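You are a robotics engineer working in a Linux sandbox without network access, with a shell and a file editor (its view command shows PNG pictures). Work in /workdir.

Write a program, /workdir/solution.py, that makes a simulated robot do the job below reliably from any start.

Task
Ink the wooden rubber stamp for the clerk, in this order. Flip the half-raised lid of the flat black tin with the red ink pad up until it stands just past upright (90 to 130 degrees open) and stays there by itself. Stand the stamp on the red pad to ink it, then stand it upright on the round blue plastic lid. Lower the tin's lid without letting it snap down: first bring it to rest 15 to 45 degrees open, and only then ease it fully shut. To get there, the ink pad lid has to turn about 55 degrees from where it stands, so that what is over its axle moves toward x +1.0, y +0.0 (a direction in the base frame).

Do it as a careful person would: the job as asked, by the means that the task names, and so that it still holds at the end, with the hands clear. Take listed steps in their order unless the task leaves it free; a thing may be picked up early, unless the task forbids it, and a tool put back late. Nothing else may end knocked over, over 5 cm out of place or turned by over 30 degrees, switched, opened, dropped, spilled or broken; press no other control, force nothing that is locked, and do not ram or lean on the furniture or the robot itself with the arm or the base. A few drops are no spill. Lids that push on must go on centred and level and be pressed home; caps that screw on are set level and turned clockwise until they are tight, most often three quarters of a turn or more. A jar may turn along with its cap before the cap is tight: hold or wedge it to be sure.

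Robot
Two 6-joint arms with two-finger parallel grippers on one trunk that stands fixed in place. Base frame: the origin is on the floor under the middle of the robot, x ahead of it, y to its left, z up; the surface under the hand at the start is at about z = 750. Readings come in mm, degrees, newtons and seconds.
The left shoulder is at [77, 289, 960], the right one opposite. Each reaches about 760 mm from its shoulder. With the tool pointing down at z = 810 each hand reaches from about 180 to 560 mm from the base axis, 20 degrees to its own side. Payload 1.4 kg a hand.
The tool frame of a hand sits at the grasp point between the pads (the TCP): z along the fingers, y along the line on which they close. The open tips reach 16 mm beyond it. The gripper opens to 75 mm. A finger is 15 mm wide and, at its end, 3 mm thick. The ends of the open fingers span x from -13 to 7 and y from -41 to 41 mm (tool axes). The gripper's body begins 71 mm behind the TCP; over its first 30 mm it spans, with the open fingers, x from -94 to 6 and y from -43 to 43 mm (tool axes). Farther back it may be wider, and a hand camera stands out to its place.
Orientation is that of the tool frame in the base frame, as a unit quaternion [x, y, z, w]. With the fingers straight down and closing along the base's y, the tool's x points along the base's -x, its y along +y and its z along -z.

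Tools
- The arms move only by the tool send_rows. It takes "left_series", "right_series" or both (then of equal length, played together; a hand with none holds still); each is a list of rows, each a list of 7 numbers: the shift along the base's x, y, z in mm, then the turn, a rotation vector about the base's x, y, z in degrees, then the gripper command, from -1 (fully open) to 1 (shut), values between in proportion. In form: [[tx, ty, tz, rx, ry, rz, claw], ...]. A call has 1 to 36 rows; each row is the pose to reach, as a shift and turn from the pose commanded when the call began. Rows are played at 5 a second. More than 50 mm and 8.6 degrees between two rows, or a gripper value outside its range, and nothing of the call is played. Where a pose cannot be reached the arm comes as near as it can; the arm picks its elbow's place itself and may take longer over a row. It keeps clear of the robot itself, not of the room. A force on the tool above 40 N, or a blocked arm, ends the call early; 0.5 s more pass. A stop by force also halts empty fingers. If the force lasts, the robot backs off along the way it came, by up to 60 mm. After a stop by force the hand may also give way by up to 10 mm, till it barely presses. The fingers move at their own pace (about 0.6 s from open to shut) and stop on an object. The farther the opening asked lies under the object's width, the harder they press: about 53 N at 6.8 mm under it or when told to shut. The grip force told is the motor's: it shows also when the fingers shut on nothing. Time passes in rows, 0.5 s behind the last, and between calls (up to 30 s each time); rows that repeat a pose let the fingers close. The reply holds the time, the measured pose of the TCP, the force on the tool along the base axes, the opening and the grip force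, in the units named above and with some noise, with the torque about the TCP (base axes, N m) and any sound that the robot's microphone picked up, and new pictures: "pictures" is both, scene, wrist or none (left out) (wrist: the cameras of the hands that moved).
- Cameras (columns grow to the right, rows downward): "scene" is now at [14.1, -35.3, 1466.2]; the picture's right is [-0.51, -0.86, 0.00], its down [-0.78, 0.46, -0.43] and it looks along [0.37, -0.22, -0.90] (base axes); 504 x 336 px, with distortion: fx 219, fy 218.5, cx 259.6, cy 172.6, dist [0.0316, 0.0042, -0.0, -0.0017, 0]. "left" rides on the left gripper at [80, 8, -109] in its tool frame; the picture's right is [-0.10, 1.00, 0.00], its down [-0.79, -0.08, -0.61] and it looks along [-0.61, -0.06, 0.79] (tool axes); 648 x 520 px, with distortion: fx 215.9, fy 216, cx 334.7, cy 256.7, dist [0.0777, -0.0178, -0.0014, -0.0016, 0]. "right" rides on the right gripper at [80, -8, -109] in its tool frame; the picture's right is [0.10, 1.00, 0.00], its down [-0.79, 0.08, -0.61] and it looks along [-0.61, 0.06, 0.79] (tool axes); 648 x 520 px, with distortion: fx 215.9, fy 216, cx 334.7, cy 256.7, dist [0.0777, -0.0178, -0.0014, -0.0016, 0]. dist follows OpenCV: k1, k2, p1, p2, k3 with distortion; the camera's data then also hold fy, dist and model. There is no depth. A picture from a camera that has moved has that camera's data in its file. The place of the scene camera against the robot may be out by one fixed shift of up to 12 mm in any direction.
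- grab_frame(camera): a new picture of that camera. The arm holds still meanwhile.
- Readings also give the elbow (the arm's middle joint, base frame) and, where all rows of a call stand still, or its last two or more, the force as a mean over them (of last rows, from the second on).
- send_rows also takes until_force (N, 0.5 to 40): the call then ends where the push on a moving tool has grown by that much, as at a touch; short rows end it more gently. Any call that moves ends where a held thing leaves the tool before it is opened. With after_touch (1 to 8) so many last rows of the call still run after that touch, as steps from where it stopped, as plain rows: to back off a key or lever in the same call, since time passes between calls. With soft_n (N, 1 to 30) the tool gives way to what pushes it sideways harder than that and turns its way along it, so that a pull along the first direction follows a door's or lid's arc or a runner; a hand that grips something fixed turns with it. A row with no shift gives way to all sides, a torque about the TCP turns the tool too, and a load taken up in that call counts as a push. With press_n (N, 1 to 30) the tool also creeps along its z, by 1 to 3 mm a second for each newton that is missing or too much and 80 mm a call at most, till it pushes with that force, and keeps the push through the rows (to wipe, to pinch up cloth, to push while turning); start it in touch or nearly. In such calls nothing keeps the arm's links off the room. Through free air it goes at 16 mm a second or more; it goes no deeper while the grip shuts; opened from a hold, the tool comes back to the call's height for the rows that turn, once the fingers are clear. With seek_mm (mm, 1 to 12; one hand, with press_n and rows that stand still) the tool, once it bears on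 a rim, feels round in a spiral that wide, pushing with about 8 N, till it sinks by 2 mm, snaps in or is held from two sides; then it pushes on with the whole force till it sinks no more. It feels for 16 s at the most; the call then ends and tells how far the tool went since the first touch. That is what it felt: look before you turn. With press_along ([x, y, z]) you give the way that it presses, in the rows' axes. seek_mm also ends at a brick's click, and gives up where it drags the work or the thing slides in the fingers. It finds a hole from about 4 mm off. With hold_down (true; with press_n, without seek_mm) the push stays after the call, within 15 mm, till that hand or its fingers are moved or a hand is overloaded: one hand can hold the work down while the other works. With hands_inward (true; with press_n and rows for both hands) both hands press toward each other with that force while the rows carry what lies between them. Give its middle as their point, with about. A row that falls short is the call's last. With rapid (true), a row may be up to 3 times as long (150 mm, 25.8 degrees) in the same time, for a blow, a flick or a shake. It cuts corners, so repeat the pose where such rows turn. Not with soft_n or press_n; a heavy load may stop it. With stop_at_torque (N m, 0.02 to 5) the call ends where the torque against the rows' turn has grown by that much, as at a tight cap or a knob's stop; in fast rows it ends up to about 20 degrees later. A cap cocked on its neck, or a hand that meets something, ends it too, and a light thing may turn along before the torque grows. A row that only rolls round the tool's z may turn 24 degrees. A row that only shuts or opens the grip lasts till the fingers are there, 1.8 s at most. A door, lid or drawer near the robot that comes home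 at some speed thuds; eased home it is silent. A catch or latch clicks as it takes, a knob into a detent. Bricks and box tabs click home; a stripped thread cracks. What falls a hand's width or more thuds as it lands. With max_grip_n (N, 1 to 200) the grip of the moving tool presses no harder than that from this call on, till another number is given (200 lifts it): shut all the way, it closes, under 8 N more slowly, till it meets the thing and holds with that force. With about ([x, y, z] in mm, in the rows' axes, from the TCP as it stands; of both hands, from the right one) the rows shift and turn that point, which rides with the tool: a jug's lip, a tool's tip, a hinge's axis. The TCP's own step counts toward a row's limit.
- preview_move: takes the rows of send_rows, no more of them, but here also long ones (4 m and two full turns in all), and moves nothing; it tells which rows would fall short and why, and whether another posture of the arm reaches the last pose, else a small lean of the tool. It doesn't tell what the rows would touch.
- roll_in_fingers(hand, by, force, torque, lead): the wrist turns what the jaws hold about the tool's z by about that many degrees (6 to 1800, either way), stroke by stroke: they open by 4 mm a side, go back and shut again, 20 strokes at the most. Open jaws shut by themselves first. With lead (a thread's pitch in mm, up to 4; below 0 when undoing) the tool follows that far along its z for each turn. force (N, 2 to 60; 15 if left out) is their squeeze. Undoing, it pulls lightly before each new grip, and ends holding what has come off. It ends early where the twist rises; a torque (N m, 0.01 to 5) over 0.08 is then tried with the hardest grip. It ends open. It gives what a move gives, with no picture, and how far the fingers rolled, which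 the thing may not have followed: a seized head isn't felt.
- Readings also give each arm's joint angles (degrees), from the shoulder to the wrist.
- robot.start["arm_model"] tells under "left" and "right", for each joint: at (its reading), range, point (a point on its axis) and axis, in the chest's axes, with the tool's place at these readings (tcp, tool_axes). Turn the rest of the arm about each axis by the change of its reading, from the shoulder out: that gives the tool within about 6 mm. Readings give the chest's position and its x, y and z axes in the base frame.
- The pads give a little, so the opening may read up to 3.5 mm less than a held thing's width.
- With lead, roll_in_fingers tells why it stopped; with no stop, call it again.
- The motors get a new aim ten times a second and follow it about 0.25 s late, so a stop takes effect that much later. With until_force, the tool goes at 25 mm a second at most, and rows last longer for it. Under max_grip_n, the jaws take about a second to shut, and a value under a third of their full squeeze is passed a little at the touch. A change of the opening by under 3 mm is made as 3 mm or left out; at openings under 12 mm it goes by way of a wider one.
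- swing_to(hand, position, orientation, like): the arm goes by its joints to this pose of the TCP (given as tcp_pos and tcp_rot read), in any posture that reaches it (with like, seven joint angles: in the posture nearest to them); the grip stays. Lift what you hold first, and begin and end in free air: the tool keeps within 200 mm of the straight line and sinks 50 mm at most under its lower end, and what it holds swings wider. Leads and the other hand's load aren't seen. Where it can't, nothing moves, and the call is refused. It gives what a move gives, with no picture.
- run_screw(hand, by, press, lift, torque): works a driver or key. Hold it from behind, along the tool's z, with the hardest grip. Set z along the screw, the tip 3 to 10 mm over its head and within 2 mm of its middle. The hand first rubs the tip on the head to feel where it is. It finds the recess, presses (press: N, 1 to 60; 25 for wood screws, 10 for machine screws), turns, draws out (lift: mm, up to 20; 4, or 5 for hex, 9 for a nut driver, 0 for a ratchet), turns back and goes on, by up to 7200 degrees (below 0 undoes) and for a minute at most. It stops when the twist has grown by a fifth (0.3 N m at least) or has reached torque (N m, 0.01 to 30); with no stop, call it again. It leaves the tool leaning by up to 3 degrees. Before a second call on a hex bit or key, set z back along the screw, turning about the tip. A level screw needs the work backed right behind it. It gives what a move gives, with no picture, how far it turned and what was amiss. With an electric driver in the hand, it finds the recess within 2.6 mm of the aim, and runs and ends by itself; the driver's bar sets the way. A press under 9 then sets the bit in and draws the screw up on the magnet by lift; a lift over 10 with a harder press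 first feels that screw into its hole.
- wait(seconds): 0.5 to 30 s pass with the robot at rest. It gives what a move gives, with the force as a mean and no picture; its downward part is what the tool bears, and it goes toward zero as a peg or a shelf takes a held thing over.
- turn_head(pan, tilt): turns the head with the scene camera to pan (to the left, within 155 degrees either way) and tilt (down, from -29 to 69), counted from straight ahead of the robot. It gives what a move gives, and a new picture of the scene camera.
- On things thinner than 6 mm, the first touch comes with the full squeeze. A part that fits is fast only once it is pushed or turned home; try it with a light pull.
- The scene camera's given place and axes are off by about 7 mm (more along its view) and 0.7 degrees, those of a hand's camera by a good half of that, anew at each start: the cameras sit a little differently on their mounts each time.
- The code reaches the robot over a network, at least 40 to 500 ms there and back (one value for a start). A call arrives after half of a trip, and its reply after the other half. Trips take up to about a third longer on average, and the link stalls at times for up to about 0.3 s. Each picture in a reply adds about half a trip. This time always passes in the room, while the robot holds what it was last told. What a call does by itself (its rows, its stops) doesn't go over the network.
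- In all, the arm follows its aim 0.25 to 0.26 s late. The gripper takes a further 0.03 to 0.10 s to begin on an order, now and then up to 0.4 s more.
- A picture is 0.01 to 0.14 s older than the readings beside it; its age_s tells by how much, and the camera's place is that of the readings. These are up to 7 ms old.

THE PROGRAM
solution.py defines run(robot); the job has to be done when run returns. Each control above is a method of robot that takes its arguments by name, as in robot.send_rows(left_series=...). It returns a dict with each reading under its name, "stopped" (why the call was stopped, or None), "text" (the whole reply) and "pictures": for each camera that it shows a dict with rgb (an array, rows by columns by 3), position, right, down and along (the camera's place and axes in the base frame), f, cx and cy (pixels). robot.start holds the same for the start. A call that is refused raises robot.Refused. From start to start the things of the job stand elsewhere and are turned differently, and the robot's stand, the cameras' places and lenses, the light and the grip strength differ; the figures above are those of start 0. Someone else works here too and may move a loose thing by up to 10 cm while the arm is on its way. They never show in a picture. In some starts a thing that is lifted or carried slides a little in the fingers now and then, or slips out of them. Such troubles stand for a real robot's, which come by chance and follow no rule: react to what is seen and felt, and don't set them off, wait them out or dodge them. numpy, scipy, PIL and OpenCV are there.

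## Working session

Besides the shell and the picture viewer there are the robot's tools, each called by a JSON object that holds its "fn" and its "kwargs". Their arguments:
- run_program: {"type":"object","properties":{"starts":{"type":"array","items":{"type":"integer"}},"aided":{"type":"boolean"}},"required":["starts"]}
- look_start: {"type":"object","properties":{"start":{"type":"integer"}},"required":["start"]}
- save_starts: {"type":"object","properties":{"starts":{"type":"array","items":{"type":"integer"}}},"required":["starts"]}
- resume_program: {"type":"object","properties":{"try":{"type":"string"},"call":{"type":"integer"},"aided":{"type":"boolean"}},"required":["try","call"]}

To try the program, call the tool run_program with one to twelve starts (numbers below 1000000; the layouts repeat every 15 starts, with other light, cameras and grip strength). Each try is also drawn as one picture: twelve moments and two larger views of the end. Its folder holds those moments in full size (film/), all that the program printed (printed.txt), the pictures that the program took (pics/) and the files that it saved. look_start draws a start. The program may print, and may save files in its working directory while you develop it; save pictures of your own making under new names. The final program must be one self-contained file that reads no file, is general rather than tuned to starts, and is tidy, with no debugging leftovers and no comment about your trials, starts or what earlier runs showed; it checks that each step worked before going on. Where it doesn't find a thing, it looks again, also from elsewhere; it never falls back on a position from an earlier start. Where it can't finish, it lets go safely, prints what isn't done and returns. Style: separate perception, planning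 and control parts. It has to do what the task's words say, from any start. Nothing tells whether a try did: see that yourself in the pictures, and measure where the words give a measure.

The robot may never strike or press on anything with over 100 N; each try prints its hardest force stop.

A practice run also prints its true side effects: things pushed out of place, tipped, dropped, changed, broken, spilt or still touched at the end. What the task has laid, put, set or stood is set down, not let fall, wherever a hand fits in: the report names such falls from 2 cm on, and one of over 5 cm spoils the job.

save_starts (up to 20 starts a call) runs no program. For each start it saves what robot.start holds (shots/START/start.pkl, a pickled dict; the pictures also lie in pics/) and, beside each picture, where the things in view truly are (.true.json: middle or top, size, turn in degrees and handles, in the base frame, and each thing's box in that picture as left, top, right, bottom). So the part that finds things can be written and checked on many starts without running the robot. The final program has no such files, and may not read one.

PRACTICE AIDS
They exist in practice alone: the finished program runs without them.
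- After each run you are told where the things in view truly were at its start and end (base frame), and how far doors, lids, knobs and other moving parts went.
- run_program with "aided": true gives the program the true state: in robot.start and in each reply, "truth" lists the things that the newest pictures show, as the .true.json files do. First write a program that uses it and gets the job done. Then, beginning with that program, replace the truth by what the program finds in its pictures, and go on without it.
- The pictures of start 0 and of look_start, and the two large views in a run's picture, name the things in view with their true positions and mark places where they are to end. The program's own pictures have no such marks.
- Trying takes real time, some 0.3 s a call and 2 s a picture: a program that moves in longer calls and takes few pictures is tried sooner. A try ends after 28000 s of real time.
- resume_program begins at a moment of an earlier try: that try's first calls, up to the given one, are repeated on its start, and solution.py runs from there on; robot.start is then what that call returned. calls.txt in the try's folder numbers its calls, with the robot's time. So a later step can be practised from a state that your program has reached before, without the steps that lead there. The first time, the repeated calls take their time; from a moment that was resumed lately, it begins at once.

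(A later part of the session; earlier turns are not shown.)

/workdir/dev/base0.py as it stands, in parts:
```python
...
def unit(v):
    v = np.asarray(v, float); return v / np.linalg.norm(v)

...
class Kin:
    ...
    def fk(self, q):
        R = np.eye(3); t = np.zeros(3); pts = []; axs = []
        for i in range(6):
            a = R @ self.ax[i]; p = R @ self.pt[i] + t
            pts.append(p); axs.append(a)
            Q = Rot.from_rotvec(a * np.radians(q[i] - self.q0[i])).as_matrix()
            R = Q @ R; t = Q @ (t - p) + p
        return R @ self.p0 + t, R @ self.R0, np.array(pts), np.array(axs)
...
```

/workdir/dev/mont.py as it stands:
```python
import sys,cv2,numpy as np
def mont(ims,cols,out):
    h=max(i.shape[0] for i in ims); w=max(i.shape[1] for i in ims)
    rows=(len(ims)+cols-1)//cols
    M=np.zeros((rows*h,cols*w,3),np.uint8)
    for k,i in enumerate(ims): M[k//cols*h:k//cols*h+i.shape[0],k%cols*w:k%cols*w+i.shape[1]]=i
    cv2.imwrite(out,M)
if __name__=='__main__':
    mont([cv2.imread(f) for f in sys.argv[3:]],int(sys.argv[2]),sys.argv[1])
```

View /workdir/view/m.png

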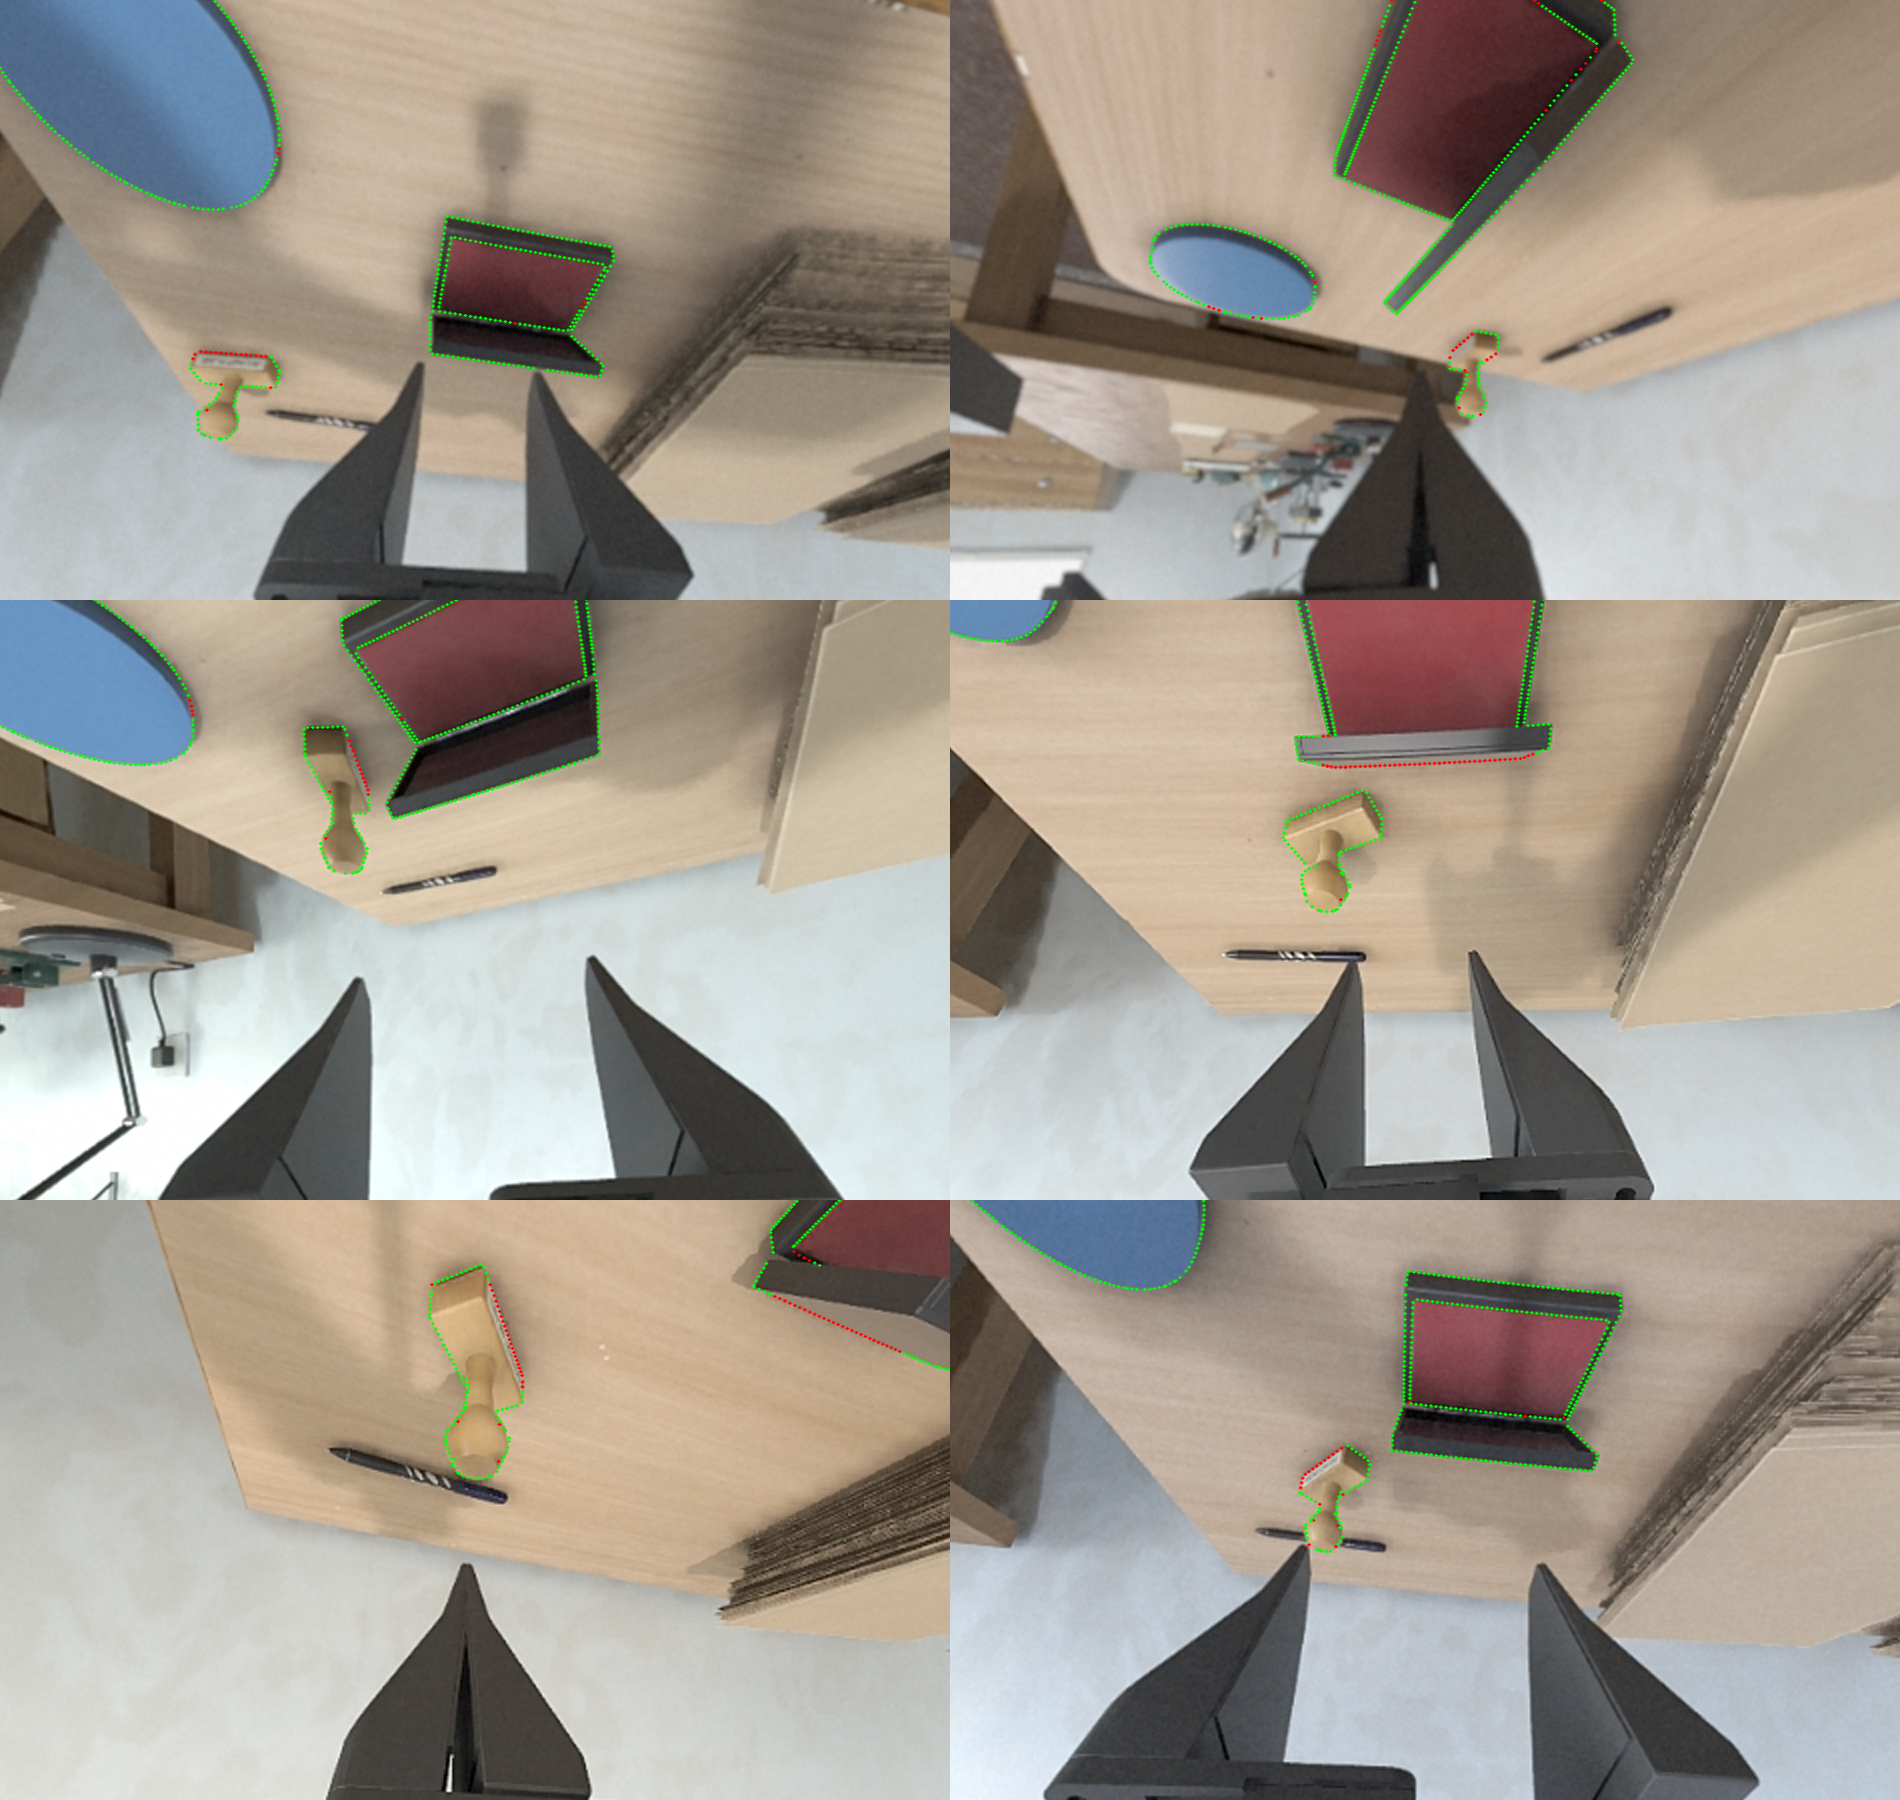

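```bash
cd /workdir; cat > dev/err.py <<'E'
import pickle,numpy as np,sys
sys.path.insert(0,'dev')
from base0 import *
np.set_printoptions(precision=1,suppress=True,linewidth=170)
D=[d for d in pickle.load(open('dev/poses.pkl','rb')) if d['fr']>0.7]
for s in [0,3,5,6,11]:
  st=pickle.load(open(f'shots/{s}/start.pkl','rb'))
  for h in ['right','left']:
    k=Kin(st,h); E=[d for d in D if d['s']==s and d['h']==h]
    A=[];b=[];A2=[];fk=[]
    for d in E:
        q=np.array(d['q'])[k.idx]; p,R,pts,axs=k.fk(q); fk.append(p-d['tool'][:3,3])
        J=np.vstack([np.cross(axs,p-pts).T*np.pi/180,axs.T]); d['J']=J; d['R']=R; d['qq']=q
        if s==0: print(h,d['tool'][:3,3],q,d['x'],'sd',np.sqrt(np.diag(d['cov'])),'dq',np.linalg.solve(J,d['x']))
    X=np.array([d['x'] for d in E]); Q=np.array([np.linalg.solve(d['J'],d['x']) for d in E]); Xt=np.array([np.r_[d['x'][:3]@d['R'],d['x'][3:]@d['R']] for d in E])
    print(s,h,'world',X.mean(0),X.std(0),'tool',Xt.mean(0),Xt.std(0),'joint',Q.mean(0),Q.std(0),'fk',np.abs(fk).max())
E
python3 dev/err.py
```

```text
right [340.1 -29.5 946.5] [ 43.7   0.2 119.3  19.1  88.8  -1.2] [-0.8 -7.4 -7.4 -0.4  3.8 -0.7] sd [0.9 1.2 0.9 0.2 0.3 0.2] dq [-1.9  1.2 -0.9  2.7 -2.5  0.7]
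right [362.3 -27.  949.7] [ 36.7   8.4 107.7  29.6  69.5 -27.9] [-11.   -6.1  -2.5  -1.2   2.3  -2. ] sd [1.9 1.9 2.  0.6 0.5 0.4] dq [ 0.4 -1.1  1.   1.8  1.   2.4]
right [404.2   3.9 893.2] [ 33.6  26.3  97.2  28.7  57.3 -45.9] [-2.6 -9.6 -5.7  0.1  4.1 -0.9] sd [0.9 0.9 1.  0.5 0.4 0.3] dq [-1.7  1.1 -0.8  2.8 -2.5  0.4]
right [330.3  16.1 922.8] [ 52.1  22.1  91.4  47.4 106.5  41.8] [ 0.7 -8.8 -7.2 -0.5  2.5 -1.7] sd [0.7 0.7 0.4 0.2 0.2 0.1] dq [-1.5  0.8  0.1  1.4 -1.5  0.8]
right [335.1  22.  932.6] [ 52.4  24.5  85.7  51.9 107.5  42.8] [ 0.8 -8.4 -7.1 -0.5  2.6 -1.7] sd [0.8 0.7 0.4 0.2 0.2 0.1] dq [-1.4  0.8 -0.1  1.5 -1.5  0.9]
right [318.7  34.8 924.2] [51.4 34.1 71.9 66.3 98.8 48. ] [-0.  -7.  -5.2 -1.1  2.4 -2.1] sd [1.2 1.  0.7 0.2 0.4 0.2] dq [-1.1  1.2 -0.7  2.  -1.   1.2]
right [438.   58.5 901.4] [ 43.7  67.2  17.6  80.5  87.7 -10.7] [-3.5 -9.4 -8.3 -0.8  3.2 -2. ] sd [0.7 0.8 0.5 0.3 0.3 0.1] dq [-1.   2.5 -3.3  3.7 -1.3  1.3]
right [358.7 -29.7 940.8] [ 42.7  29.3  75.6  64.7  87.2 -14.9] [-2.8 -7.1 -3.8 -0.6  3.1 -2. ] sd [0.8 0.7 0.9 0.2 0.3 0.1] dq [-1.2  1.2 -0.9  2.4 -1.5  1.1]
right [370.3 -21.3 905.9] [ 37.5  18.5 102.2  33.4  70.2 -33.6] [-8.9 -8.8 -1.1 -1.3  2.6 -2.3] sd [2.  1.4 1.9 0.6 0.6 0.5] dq [-0.2 -0.8  0.7  2.2  0.4  2.2]
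right [375.1 -16.9 914. ] [ 37.7  18.5 100.6  34.   70.8 -33.6] [-3.9 -9.6 -2.5 -1.3  3.4 -1.7] sd [2.1 1.4 1.9 0.6 0.6 0.5] dq [-1.1  0.7 -1.2  3.6 -0.7  1.1]
right [ 495.5 -186.6  943. ] [14.4 40.6 57.2 70.1 89.  -0.7] [-2.5 -3.2 -2.1  1.6  2.4 -2.4] sd [0.9 0.6 0.9 0.2 0.3 0.1] dq [-1.2  1.5 -2.1  2.5 -1.9  1.6]
right [ 480.8 -162.   926.6] [18.1 39.6 62.5 67.1 92.5 10.6] [-2.3 -3.3 -2.6  1.3  2.4 -2.4] sd [0.6 0.5 0.8 0.2 0.2 0.1] dq [-1.1  1.4 -1.8  2.4 -1.7  1.6]
right [ 490.1 -157.1  952.3] [18.3 39.6 56.8 69.8 92.5 10.8] [-2.4 -2.7 -2.   1.1  2.4 -2.4] sd [0.7 0.7 0.9 0.2 0.2 0.1] dq [-0.9  1.5 -2.2  2.6 -1.4  1.8]
0 right world [-3.  -7.  -4.4 -0.3  2.9 -1.9] [3.3 2.4 2.4 1.  0.6 0.5] tool [ 6.6 -1.7  1.3 -0.8  2.1  2.5] [3.5 5.1 3.7 1.2 0.7 0.6] joint [-1.1  0.9 -0.9  2.4 -1.2  1.3] [0.6 0.9 1.2 0.7 1.  0.6] fk 1.1508622855034787
left [382.5  50.1 908.4] [37.9 26.1 88.1 50.1 94.5 15.3] [ 1.1  8.4 -2.6 -2.   4.   4.6] sd [1.  0.5 0.7 0.2 0.3 0.1] dq [-2.7  1.  -1.1  2.2 -3.4  2.9]
left [408.6  81.4 927.2] [ 31.8  25.7  84.3  54.3  83.  -24.5] [-3.5  7.6 -1.2 -1.7  4.3  4.4] sd [0.8 0.6 1.2 0.3 0.3 0.1] dq [-2.2  0.9 -1.2  2.7 -3.   3.2]
left [367.2  64.6 936.9] [38.3 19.1 91.5 53.3 99.8 31.3] [ 0.9  8.  -2.6 -2.2  3.3  4.5] sd [0.8 0.7 0.7 0.2 0.2 0.1] dq [-2.6  0.5 -0.3  1.6 -3.1  2.9]
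left [363.9  69.7 926.6] [36.1 24.7 85.6 60.9 96.2 33.9] [ 0.4  6.4 -1.1 -1.7  3.   4.7] sd [0.8 0.7 0.8 0.2 0.2 0.1] dq [-2.3  0.6 -0.5  1.7 -2.8  2.9]
left [371.8  75.2 931. ] [34.4 25.6 83.3 62.6 95.2 33.1] [ 0.5  6.3 -1.  -1.8  3.   4.8] sd [0.8 0.7 0.9 0.2 0.2 0.1] dq [-2.3  0.6 -0.6  1.6 -2.8  3. ]
left [379.9  76.1 894.7] [ 39.6   4.3 129.6   2.8 104.9  14.7] [-1.9  7.8 -6.4 -3.1  3.6  2.5] sd [0.5 0.3 0.4 0.1 0.2 0.1] dq [-2.5 -0.2  0.5  1.3 -3.4  3.3]
left [346.5  97.  950.3] [34.9 29.7 74.1 78.1 89.8  2.3] [-2.9  5.8  1.9 -1.   2.   5.4] sd [2.5 1.4 2.1 0.4 0.7 0.2] dq [-1.9 -0.4  0.4  1.1 -2.1  3.4]
left [318.9  91.9 891.2] [ 39.    7.8 116.8  35.4  92.2   6.5] [-4.2  8.2 -0.8 -1.8  3.6  4.6] sd [1.2 0.8 0.9 0.2 0.3 0.2] dq [-2.4 -0.3  0.2  1.8 -2.7  3.3]
left [336.2  49.5 948.1] [41.4 21.  85.9 62.6 96.2 31.4] [ 1.8  8.6 -1.1 -1.7  3.4  4.9] sd [1.6 1.1 1.  0.3 0.4 0.2] dq [-2.8  0.4 -0.3  1.7 -3.1  2.7]
left [341.6  52.1 953.3] [40.6 22.  83.4 64.7 96.1 31.1] [ 1.2  7.4 -1.2 -1.7  3.4  4.7] sd [1.6 1.2 1.  0.3 0.4 0.2] dq [-2.6  0.6 -0.5  1.7 -3.1  2.6]
left [415.5 106.6 884.8] [ 24.5   9.5 124.5   5.4  75.9 -16.5] [-3.8  5.9 -4.1 -3.   5.   2.6] sd [0.6 0.3 0.5 0.1 0.2 0.1] dq [-2.3  0.8 -0.9  2.6 -3.4  3.4]
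left [368.3  49.7 920.1] [36.3 42.9 60.  80.3 88.4 19. ] [ 2.4  7.2  1.1 -0.9  2.4  5.6] sd [2.  1.1 1.4 0.4 0.6 0.2] dq [-2.3  0.5 -0.6  1.5 -2.3  3.2]
left [357.8  50.6 930. ] [40.5 20.2 91.6 52.2 97.4 23.1] [ 1.2  8.6 -2.7 -2.   3.8  4.6] sd [1.3 0.8 0.8 0.2 0.4 0.2] dq [-2.8  0.7 -0.6  1.9 -3.3  2.8]
left [408.3  59.5 899.7] [ 29.3  15.  111.6  19.   69.9 -26.7] [-3.3  8.  -3.7 -2.2  5.6  2.8] sd [0.5 0.3 0.4 0.1 0.2 0.1] dq [-2.4  1.  -1.1  2.8 -3.6  3.2]
left [410.1  65.1 894.5] [ 28.7  15.8 111.1  20.1  69.8 -27.9] [-4.2  7.4 -2.8 -2.1  5.5  3. ] sd [0.5 0.3 0.4 0.1 0.2 0.1] dq [-2.2  0.8 -1.   2.8 -3.3  3.4]
0 left world [-1.   7.4 -1.9 -1.9  3.7  4.3] [2.4 0.9 2.  0.6 1.  1. ] tool [ 4.   5.3 -0.1  1.8  2.2 -5.3] [3.7 3.1 1.8 0.7 0.9 0.3] joint [-2.4  0.5 -0.5  1.9 -3.   3.1] [0.2 0.4 0.5 0.5 0.4 0.3] fk 1.0772766463620087
3 right world [-1.2  0.4 -1.  -0.6 -1.1 -0.8] [1.5 1.2 0.9 0.4 0.5 0.3] tool [ 1.   1.   0.4  1.1 -0.6  0.2] [1.  1.5 1.2 0.4 0.9 0.2] joint [ 0.7 -0.3  0.8 -0.7  1.8  0.8] [0.3 0.5 1.  0.8 0.4 0.3] fk 1.4930297741703953
3 left world [-1.4  0.9 -0.7 -0.4  0.6  0.7] [1.3 1.1 1.  0.3 0.3 0.3] tool [ 1.6  0.3 -0.3  0.3  0.4 -0.9] [1.  1.5 1.1 0.3 0.3 0.3] joint [-0.3 -0.   0.   0.4 -0.5  0.7] [0.3 0.4 0.5 0.4 0.4 0.3] fk 1.3800696791372928
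5 right world [  4.3 -11.1 -16.2  -5.7   1.6   0.4] [2.  2.7 3.7 0.7 0.6 0.2] tool [ 13.2 -10.6  10.    2.1   4.5  -2.2] [4.9 3.9 1.8 1.7 1.3 1.5] joint [-0.3  5.2 -8.1  7.8  2.1 -2.6] [0.3 1.4 2.9 1.9 0.6 0.4] fk 1.0264235234501484
5 left world [-2.7  2.9  0.3 -3.3  1.3  2.9] [1.6 1.3 1.  0.4 0.9 0.9] tool [ 2.2  0.8 -2.   1.5  0.  -4.2] [1.7 2.  2.2 0.5 1.2 0.1] joint [-1.5 -0.6  0.8  0.  -2.6  2.9] [0.2 0.4 0.6 0.5 0.4 0.2] fk 1.0013200854443767
6 right world [  2.1 -12.9 -10.9  -0.8   4.6   0. ] [2.1 2.8 3.4 0.9 0.3 0.4] tool [ 11.  -10.1   5.9  -2.    3.6   1.2] [4.  5.2 3.2 1.6 1.2 0.8] joint [-2.2  2.9 -3.7  5.1 -3.  -0.8] [0.2 0.6 1.3 0.8 0.4 0.3] fk 0.8306093816131579
6 left world [ 0.2  4.1 -1.5  1.6  0.9 -0.7] [1.6 1.3 2.6 0.4 0.4 0.2] tool [ 2.6  3.4  0.3 -0.5  1.3  1.1] [2.4 1.6 1.9 0.7 0.7 0.5] joint [-0.1  1.1 -1.6  2.   0.6 -1.3] [0.2 0.9 1.4 0.9 0.2 0.2] fk 0.8681059185964841
11 right world [ 1.2 -4.3 -8.3 -2.5  1.4 -0.6] [1.4 2.9 2.7 0.9 0.8 0.3] tool [ 6.2 -3.9  5.5  1.4  1.8 -0.3] [3.9 2.5 1.3 1.4 1.2 1.1] joint [ 0.   2.1 -2.4  2.8  1.5 -0.3] [0.5 0.7 1.6 1.3 0.9 0.3] fk 1.229690410233502
11 left world [-1.1 -1.   1.2  1.  -1.3  0.3] [1.  0.7 1.  0.1 0.3 0.3] tool [-0.4 -1.3 -1.3 -1.2 -0.8  0.4] [0.3 0.7 1.4 0.2 0.9 0.2] joint [ 0.8 -0.8  1.1 -1.   1.8  0.3] [0.2 0.4 0.8 0.6 0.4 0.2] fk 1.5089283692081494
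```

```bash
cd /workdir; cat > dev/err2.py <<'E'
import pickle,numpy as np,sys
sys.path.insert(0,'dev')
from base0 import *
np.set_printoptions(precision=1,suppress=True,linewidth=170)
D=[d for d in pickle.load(open('dev/poses.pkl','rb')) if d['fr']>0.7]
def torque(p,R,pts,axs):
    C=[((pts[1]+pts[2])/2,1.3,2),((pts[2]+pts[3])/2,1.0,3),((pts[3]+pts[4])/2,0.4,4),(p+R@[-35,0,-110],1.0,6)]
    return np.array([sum(m*9.81e-3*axs[i]@np.cross(c-pts[i],[0,0,-1]) for c,m,n in C if i<n) for i in range(6)])
for name in ['off','off+sag','off+sag+sgn','off+tool6','off+sag+tool6']:
  tot=[];allr=[]
  for s in [0,3,5,6,11]:
   st=pickle.load(open(f'shots/{s}/start.pkl','rb'))
   for h in ['right','left']:
    k=Kin(st,h); E=[d for d in D if d['s']==s and d['h']==h and np.sqrt(np.diag(d['cov']))[:3].max()<1.3]
    A=[];b=[];As=[]
    for d in E:
        q=np.array(d['q'])[k.idx]; p,R,pts,axs=k.fk(q); tau=torque(p,R,pts,axs)
        J=np.vstack([np.cross(axs,p-pts).T*np.pi/180,axs.T])
        M=[J]; pr=[3]*6
        if 'sag' in name: M.append((J*tau)[:,1:5]); pr+=[.5,.5,1,1]
        if 'sgn' in name: M.append((J*np.tanh(tau/0.1))[:,3:5]); pr+=[1,1]
        if 'tool6' in name: M.append(np.kron(np.eye(2),R)); pr+=[2,2,2,.4,.4,.4]
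        M=np.hstack(M); W=np.linalg.cholesky(np.linalg.inv(d['cov']*0.25+np.diag([.3,.3,.3,.05,.05,.05])**2)).T
        A.append(W@M); b.append(W@d['x']); As.append(M)
    th=np.linalg.lstsq(np.vstack(A+[np.diag(1/np.array(pr))]),np.r_[np.concatenate(b),np.zeros(len(pr))],rcond=None)[0]
    r=np.array([d['x']-M@th for d,M in zip(E,As)]); allr.append(r); tot.append(np.mean((np.vstack(A)@th-np.concatenate(b))**2))
    if name in('off+sag',): print(s,h,len(E),th[:6],th[6:]*10,'res',r.std(0))
  print(name,np.array(tot),np.vstack(allr).std(0).round(2).tolist())
print(tau)
E
python3 dev/err2.py
```

```text
off [24.  12.4  8.1  5.7 29.9  7.2 23.4  9.3 24.8  4.6] [1.57, 1.8, 1.26, 0.26, 0.36, 0.28]
0 right 10 [-1.3  2.8  8.2  1.5 -1.7  1.2] [ -1.6 -18.6  21.6 -16.6] res [1.  2.2 1.7 0.4 0.2 0.2]
0 left 10 [-2.1 -0.3 -0.8  1.5 -2.8  3.4] [  0.8   0.9   8.6 -24.9] res [1.  1.1 0.5 0.3 0.2 0.1]
3 right 13 [ 0.6 -0.8  0.8 -0.9  1.5  0.6] [ 0.7 -0.4  5.5  0.3] res [1.3 0.8 1.  0.2 0.3 0.3]
3 left 9 [-0.4 -0.1  0.7  0.2 -0.7  0.6] [ 0.3 -1.5  5.2 -6.6] res [1.  1.  0.9 0.2 0.2 0.2]
5 right 13 [-0.2  6.9 -9.1  6.9  2.4 -2.4] [ -2.1   4.9  -0.3 -32.5] res [1.6 2.4 1.2 0.5 0.3 0.4]
5 left 14 [-1.4 -1.  -0.6 -0.2 -2.5  3. ] [ 0.4  2.8  4.8 -9.8] res [0.7 1.1 0.7 0.1 0.3 0.2]
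6 right 15 [-2.1  4.5 -5.2  4.8 -2.7 -0.6] [ -1.8   3.6   1.2 -28.5] res [1.1 2.5 0.8 0.4 0.2 0.2]
6 left 13 [-0.1  1.  -1.   1.3  0.7 -1.3] [-0.4  0.1  4.9 -6.8] res [1.1 1.1 0.8 0.2 0.3 0.2]
11 right 12 [ 0.4  3.  -2.6  2.2  2.2 -0. ] [ -1.    0.2  11.2 -17.5] res [1.1 2.5 0.7 0.2 0.3 0.2]
11 left 10 [ 0.8 -1.   1.1 -1.   1.8  0.3] [  0.5  -0.9   5.1 -11.6] res [0.5 0.8 0.2 0.2 0.1 0.2]
off+sag [17.   8.   6.5  4.9 21.2  5.2 16.9  5.5 13.3  3.4] [1.25, 1.77, 0.95, 0.31, 0.3, 0.28]
off+sag+sgn [15.7  8.   6.2  4.3 19.9  4.9 16.9  4.3 13.2  3.2] [1.24, 1.74, 0.95, 0.3, 0.3, 0.27]
off+tool6 [17.9  3.7  6.5  4.3 15.9  3.6 18.2  6.5 19.8  3.2] [1.12, 1.55, 1.34, 0.25, 0.25, 0.23]
off+sag+tool6 [15.2  3.2  5.8  4.1 15.   3.3 14.3  4.4 12.5  2.8] [1.05, 1.57, 0.95, 0.24, 0.24, 0.23]
[0.  7.7 5.3 0.8 0.1 0. ]
```

```bash
cd /workdir; python3 - <<'E'
s=open('dev/err2.py').read()
s=s.replace("['off','off+sag','off+sag+sgn','off+tool6','off+sag+tool6']","['off+base','off+base+sag','off+base+sag+tool6','off+sep','off+sep+sag','off+sep+sag+base+tool6','off+len','off+len+base+sag+tool6']")
s=s.replace("        M=np.hstack(M)","""        if 'base' in name: M.append(np.block([[np.eye(3),np.cross(np.eye(3),p-pts[0]).T*np.pi/180],[np.zeros((3,3)),np.eye(3)]])); pr+=[10,10,10,2,2,2]
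        if 'sep' in name: M.append(np.vstack([J[:3],0*J[3:]])); pr+=[3]*6
        if 'len' in name: M.append(np.vstack([np.array([unit(pts[2]-pts[1]),unit(pts[3]-pts[2])]).T,np.zeros((3,2))])); pr+=[3]*2
        M=np.hstack(M)""").replace("if name in('off+sag',): print(s,h,len(E),th[:6],th[6:]*10,","if name in('off+base',): print(s,h,len(E),th[:6],th[6:],")
exec(s)
E
```

```text
0 right 10 [-0.1  1.9 -0.7  2.3 -2.   2.5] [ 8.3 -7.3 -1.4 -0.  -1.4 -0. ] res [0.8 0.9 0.6 0.2 0.2 0.2]
0 left 10 [-0.4 -0.6  1.8  0.8 -2.3  4.7] [11.1  5.4  3.7 -0.   0.1  0.2] res [1.  0.5 0.8 0.1 0.2 0.2]
3 right 13 [ 0.5  1.1  0.8 -1.3  1.2  1.1] [ 1.1 -2.2  3.6  0.1 -1.   0.2] res [1.3 0.9 0.5 0.2 0.3 0.3]
3 left 9 [-0.1  1.4  1.2 -0.8 -1.1  1.2] [ 3.3  1.8  5.4 -0.1 -1.3  0. ] res [1.1 0.8 0.9 0.2 0.2 0.1]
5 right 13 [ 0.6  2.6 -1.9  5.2  2.4 -1.2] [15.1 -3.1 -1.5  0.1 -1.   0.3] res [1.5 1.5 1.3 0.3 0.2 0.3]
5 left 14 [-0.5  0.5  0.8 -0.2 -2.3  3.7] [ 1.8  5.9  0.7 -0.2 -0.9  0.2] res [0.4 1.  0.7 0.1 0.2 0.2]
6 right 15 [-0.7  1.  -0.1  4.5 -2.6  0.4] [15.7 -1.7 -6.8  0.5 -1.1 -0.3] res [0.7 0.8 0.8 0.1 0.2 0.2]
6 left 13 [ 0.2 -0.4  1.   0.8  0.5 -0.8] [ 6.9  0.7  2.3  0.4 -0.1 -0.1] res [1.2 1.  0.8 0.1 0.2 0.1]
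11 right 12 [0.6 0.8 0.3 2.4 2.3 0.4] [10.4  0.5 -3.5  0.5 -0.8  0.3] res [1.1 1.  0.7 0.1 0.3 0.2]
11 left 10 [ 0.4  1.1  1.  -1.3  1.4  0.3] [-0.5 -0.9  2.4 -0.3 -1.4 -0.2] res [0.5 0.7 0.4 0.1 0.1 0.2]
off+base [ 3.6  2.2  5.2  3.6 10.8  3.7  3.8  4.6  7.   2.9] [1.03, 0.98, 0.8, 0.18, 0.22, 0.21]
off+base+sag [2.7 1.7 4.8 3.2 7.8 3.4 2.9 3.9 6.7 2.4] [0.97, 0.92, 0.69, 0.19, 0.22, 0.2]
off+base+sag+tool6 [2.4 1.5 4.7 3.  7.5 3.1 2.3 3.4 5.5 2.3] [0.87, 0.87, 0.7, 0.17, 0.21, 0.19]
off+sep [21.3  4.6  7.3  5.4 20.   4.4 20.7  7.4 17.5  3.9] [1.3, 1.64, 1.32, 0.22, 0.27, 0.24]
off+sep+sag [16.6  2.8  5.7  4.8 14.3  3.6 14.4  4.7 11.7  3.1] [1.13, 1.58, 0.9, 0.23, 0.25, 0.24]
off+sep+sag+base+tool6 [2.3 1.4 4.5 2.9 5.9 2.8 2.  3.2 4.4 2. ] [0.84, 0.84, 0.6, 0.15, 0.21, 0.19]
off+len [21.7  9.9  6.4  5.2 25.1  6.8 19.   5.3 16.4  4.3] [1.31, 1.7, 0.93, 0.26, 0.33, 0.29]
off+len+base+sag+tool6 [2.4 1.4 4.7 3.  7.3 3.  2.3 3.2 4.3 2.2] [0.85, 0.85, 0.68, 0.17, 0.2, 0.19]
[0.  7.7 5.3 0.8 0.1 0. ]
```

```bash
cd /workdir; cat > dev/yel.py <<'E'
import pickle,numpy as np,cv2,sys
sys.path.insert(0,'dev')
from mont import mont
ims=[]
def Y(rgb):
    R,G,B=np.log(cv2.GaussianBlur(rgb.astype(np.float32),(0,0),1.2)+10).transpose(2,0,1)
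    y=(G-B)-0.6*(R-G)
    return cv2.applyColorMap(np.clip((y+0.1)*255/0.6,0,255).astype(np.uint8),cv2.COLORMAP_TURBO)
for s,c in [(1,'right'),(3,'right'),(4,'right'),(2,'scene'),(3,'scene'),(14,'right')]:
    d=pickle.load(open(f'shots/{s}/start.pkl','rb')); rgb=d['pictures'][c]['rgb']
    a=rgb[100:400,150:500] if c!='scene' else rgb[20:320,100:450]
    ims+=[a[:,:,::-1],Y(a)]
mont(ims,4,'view/m.png')
E
python3 dev/yel.py
```

```text
(no output)
```

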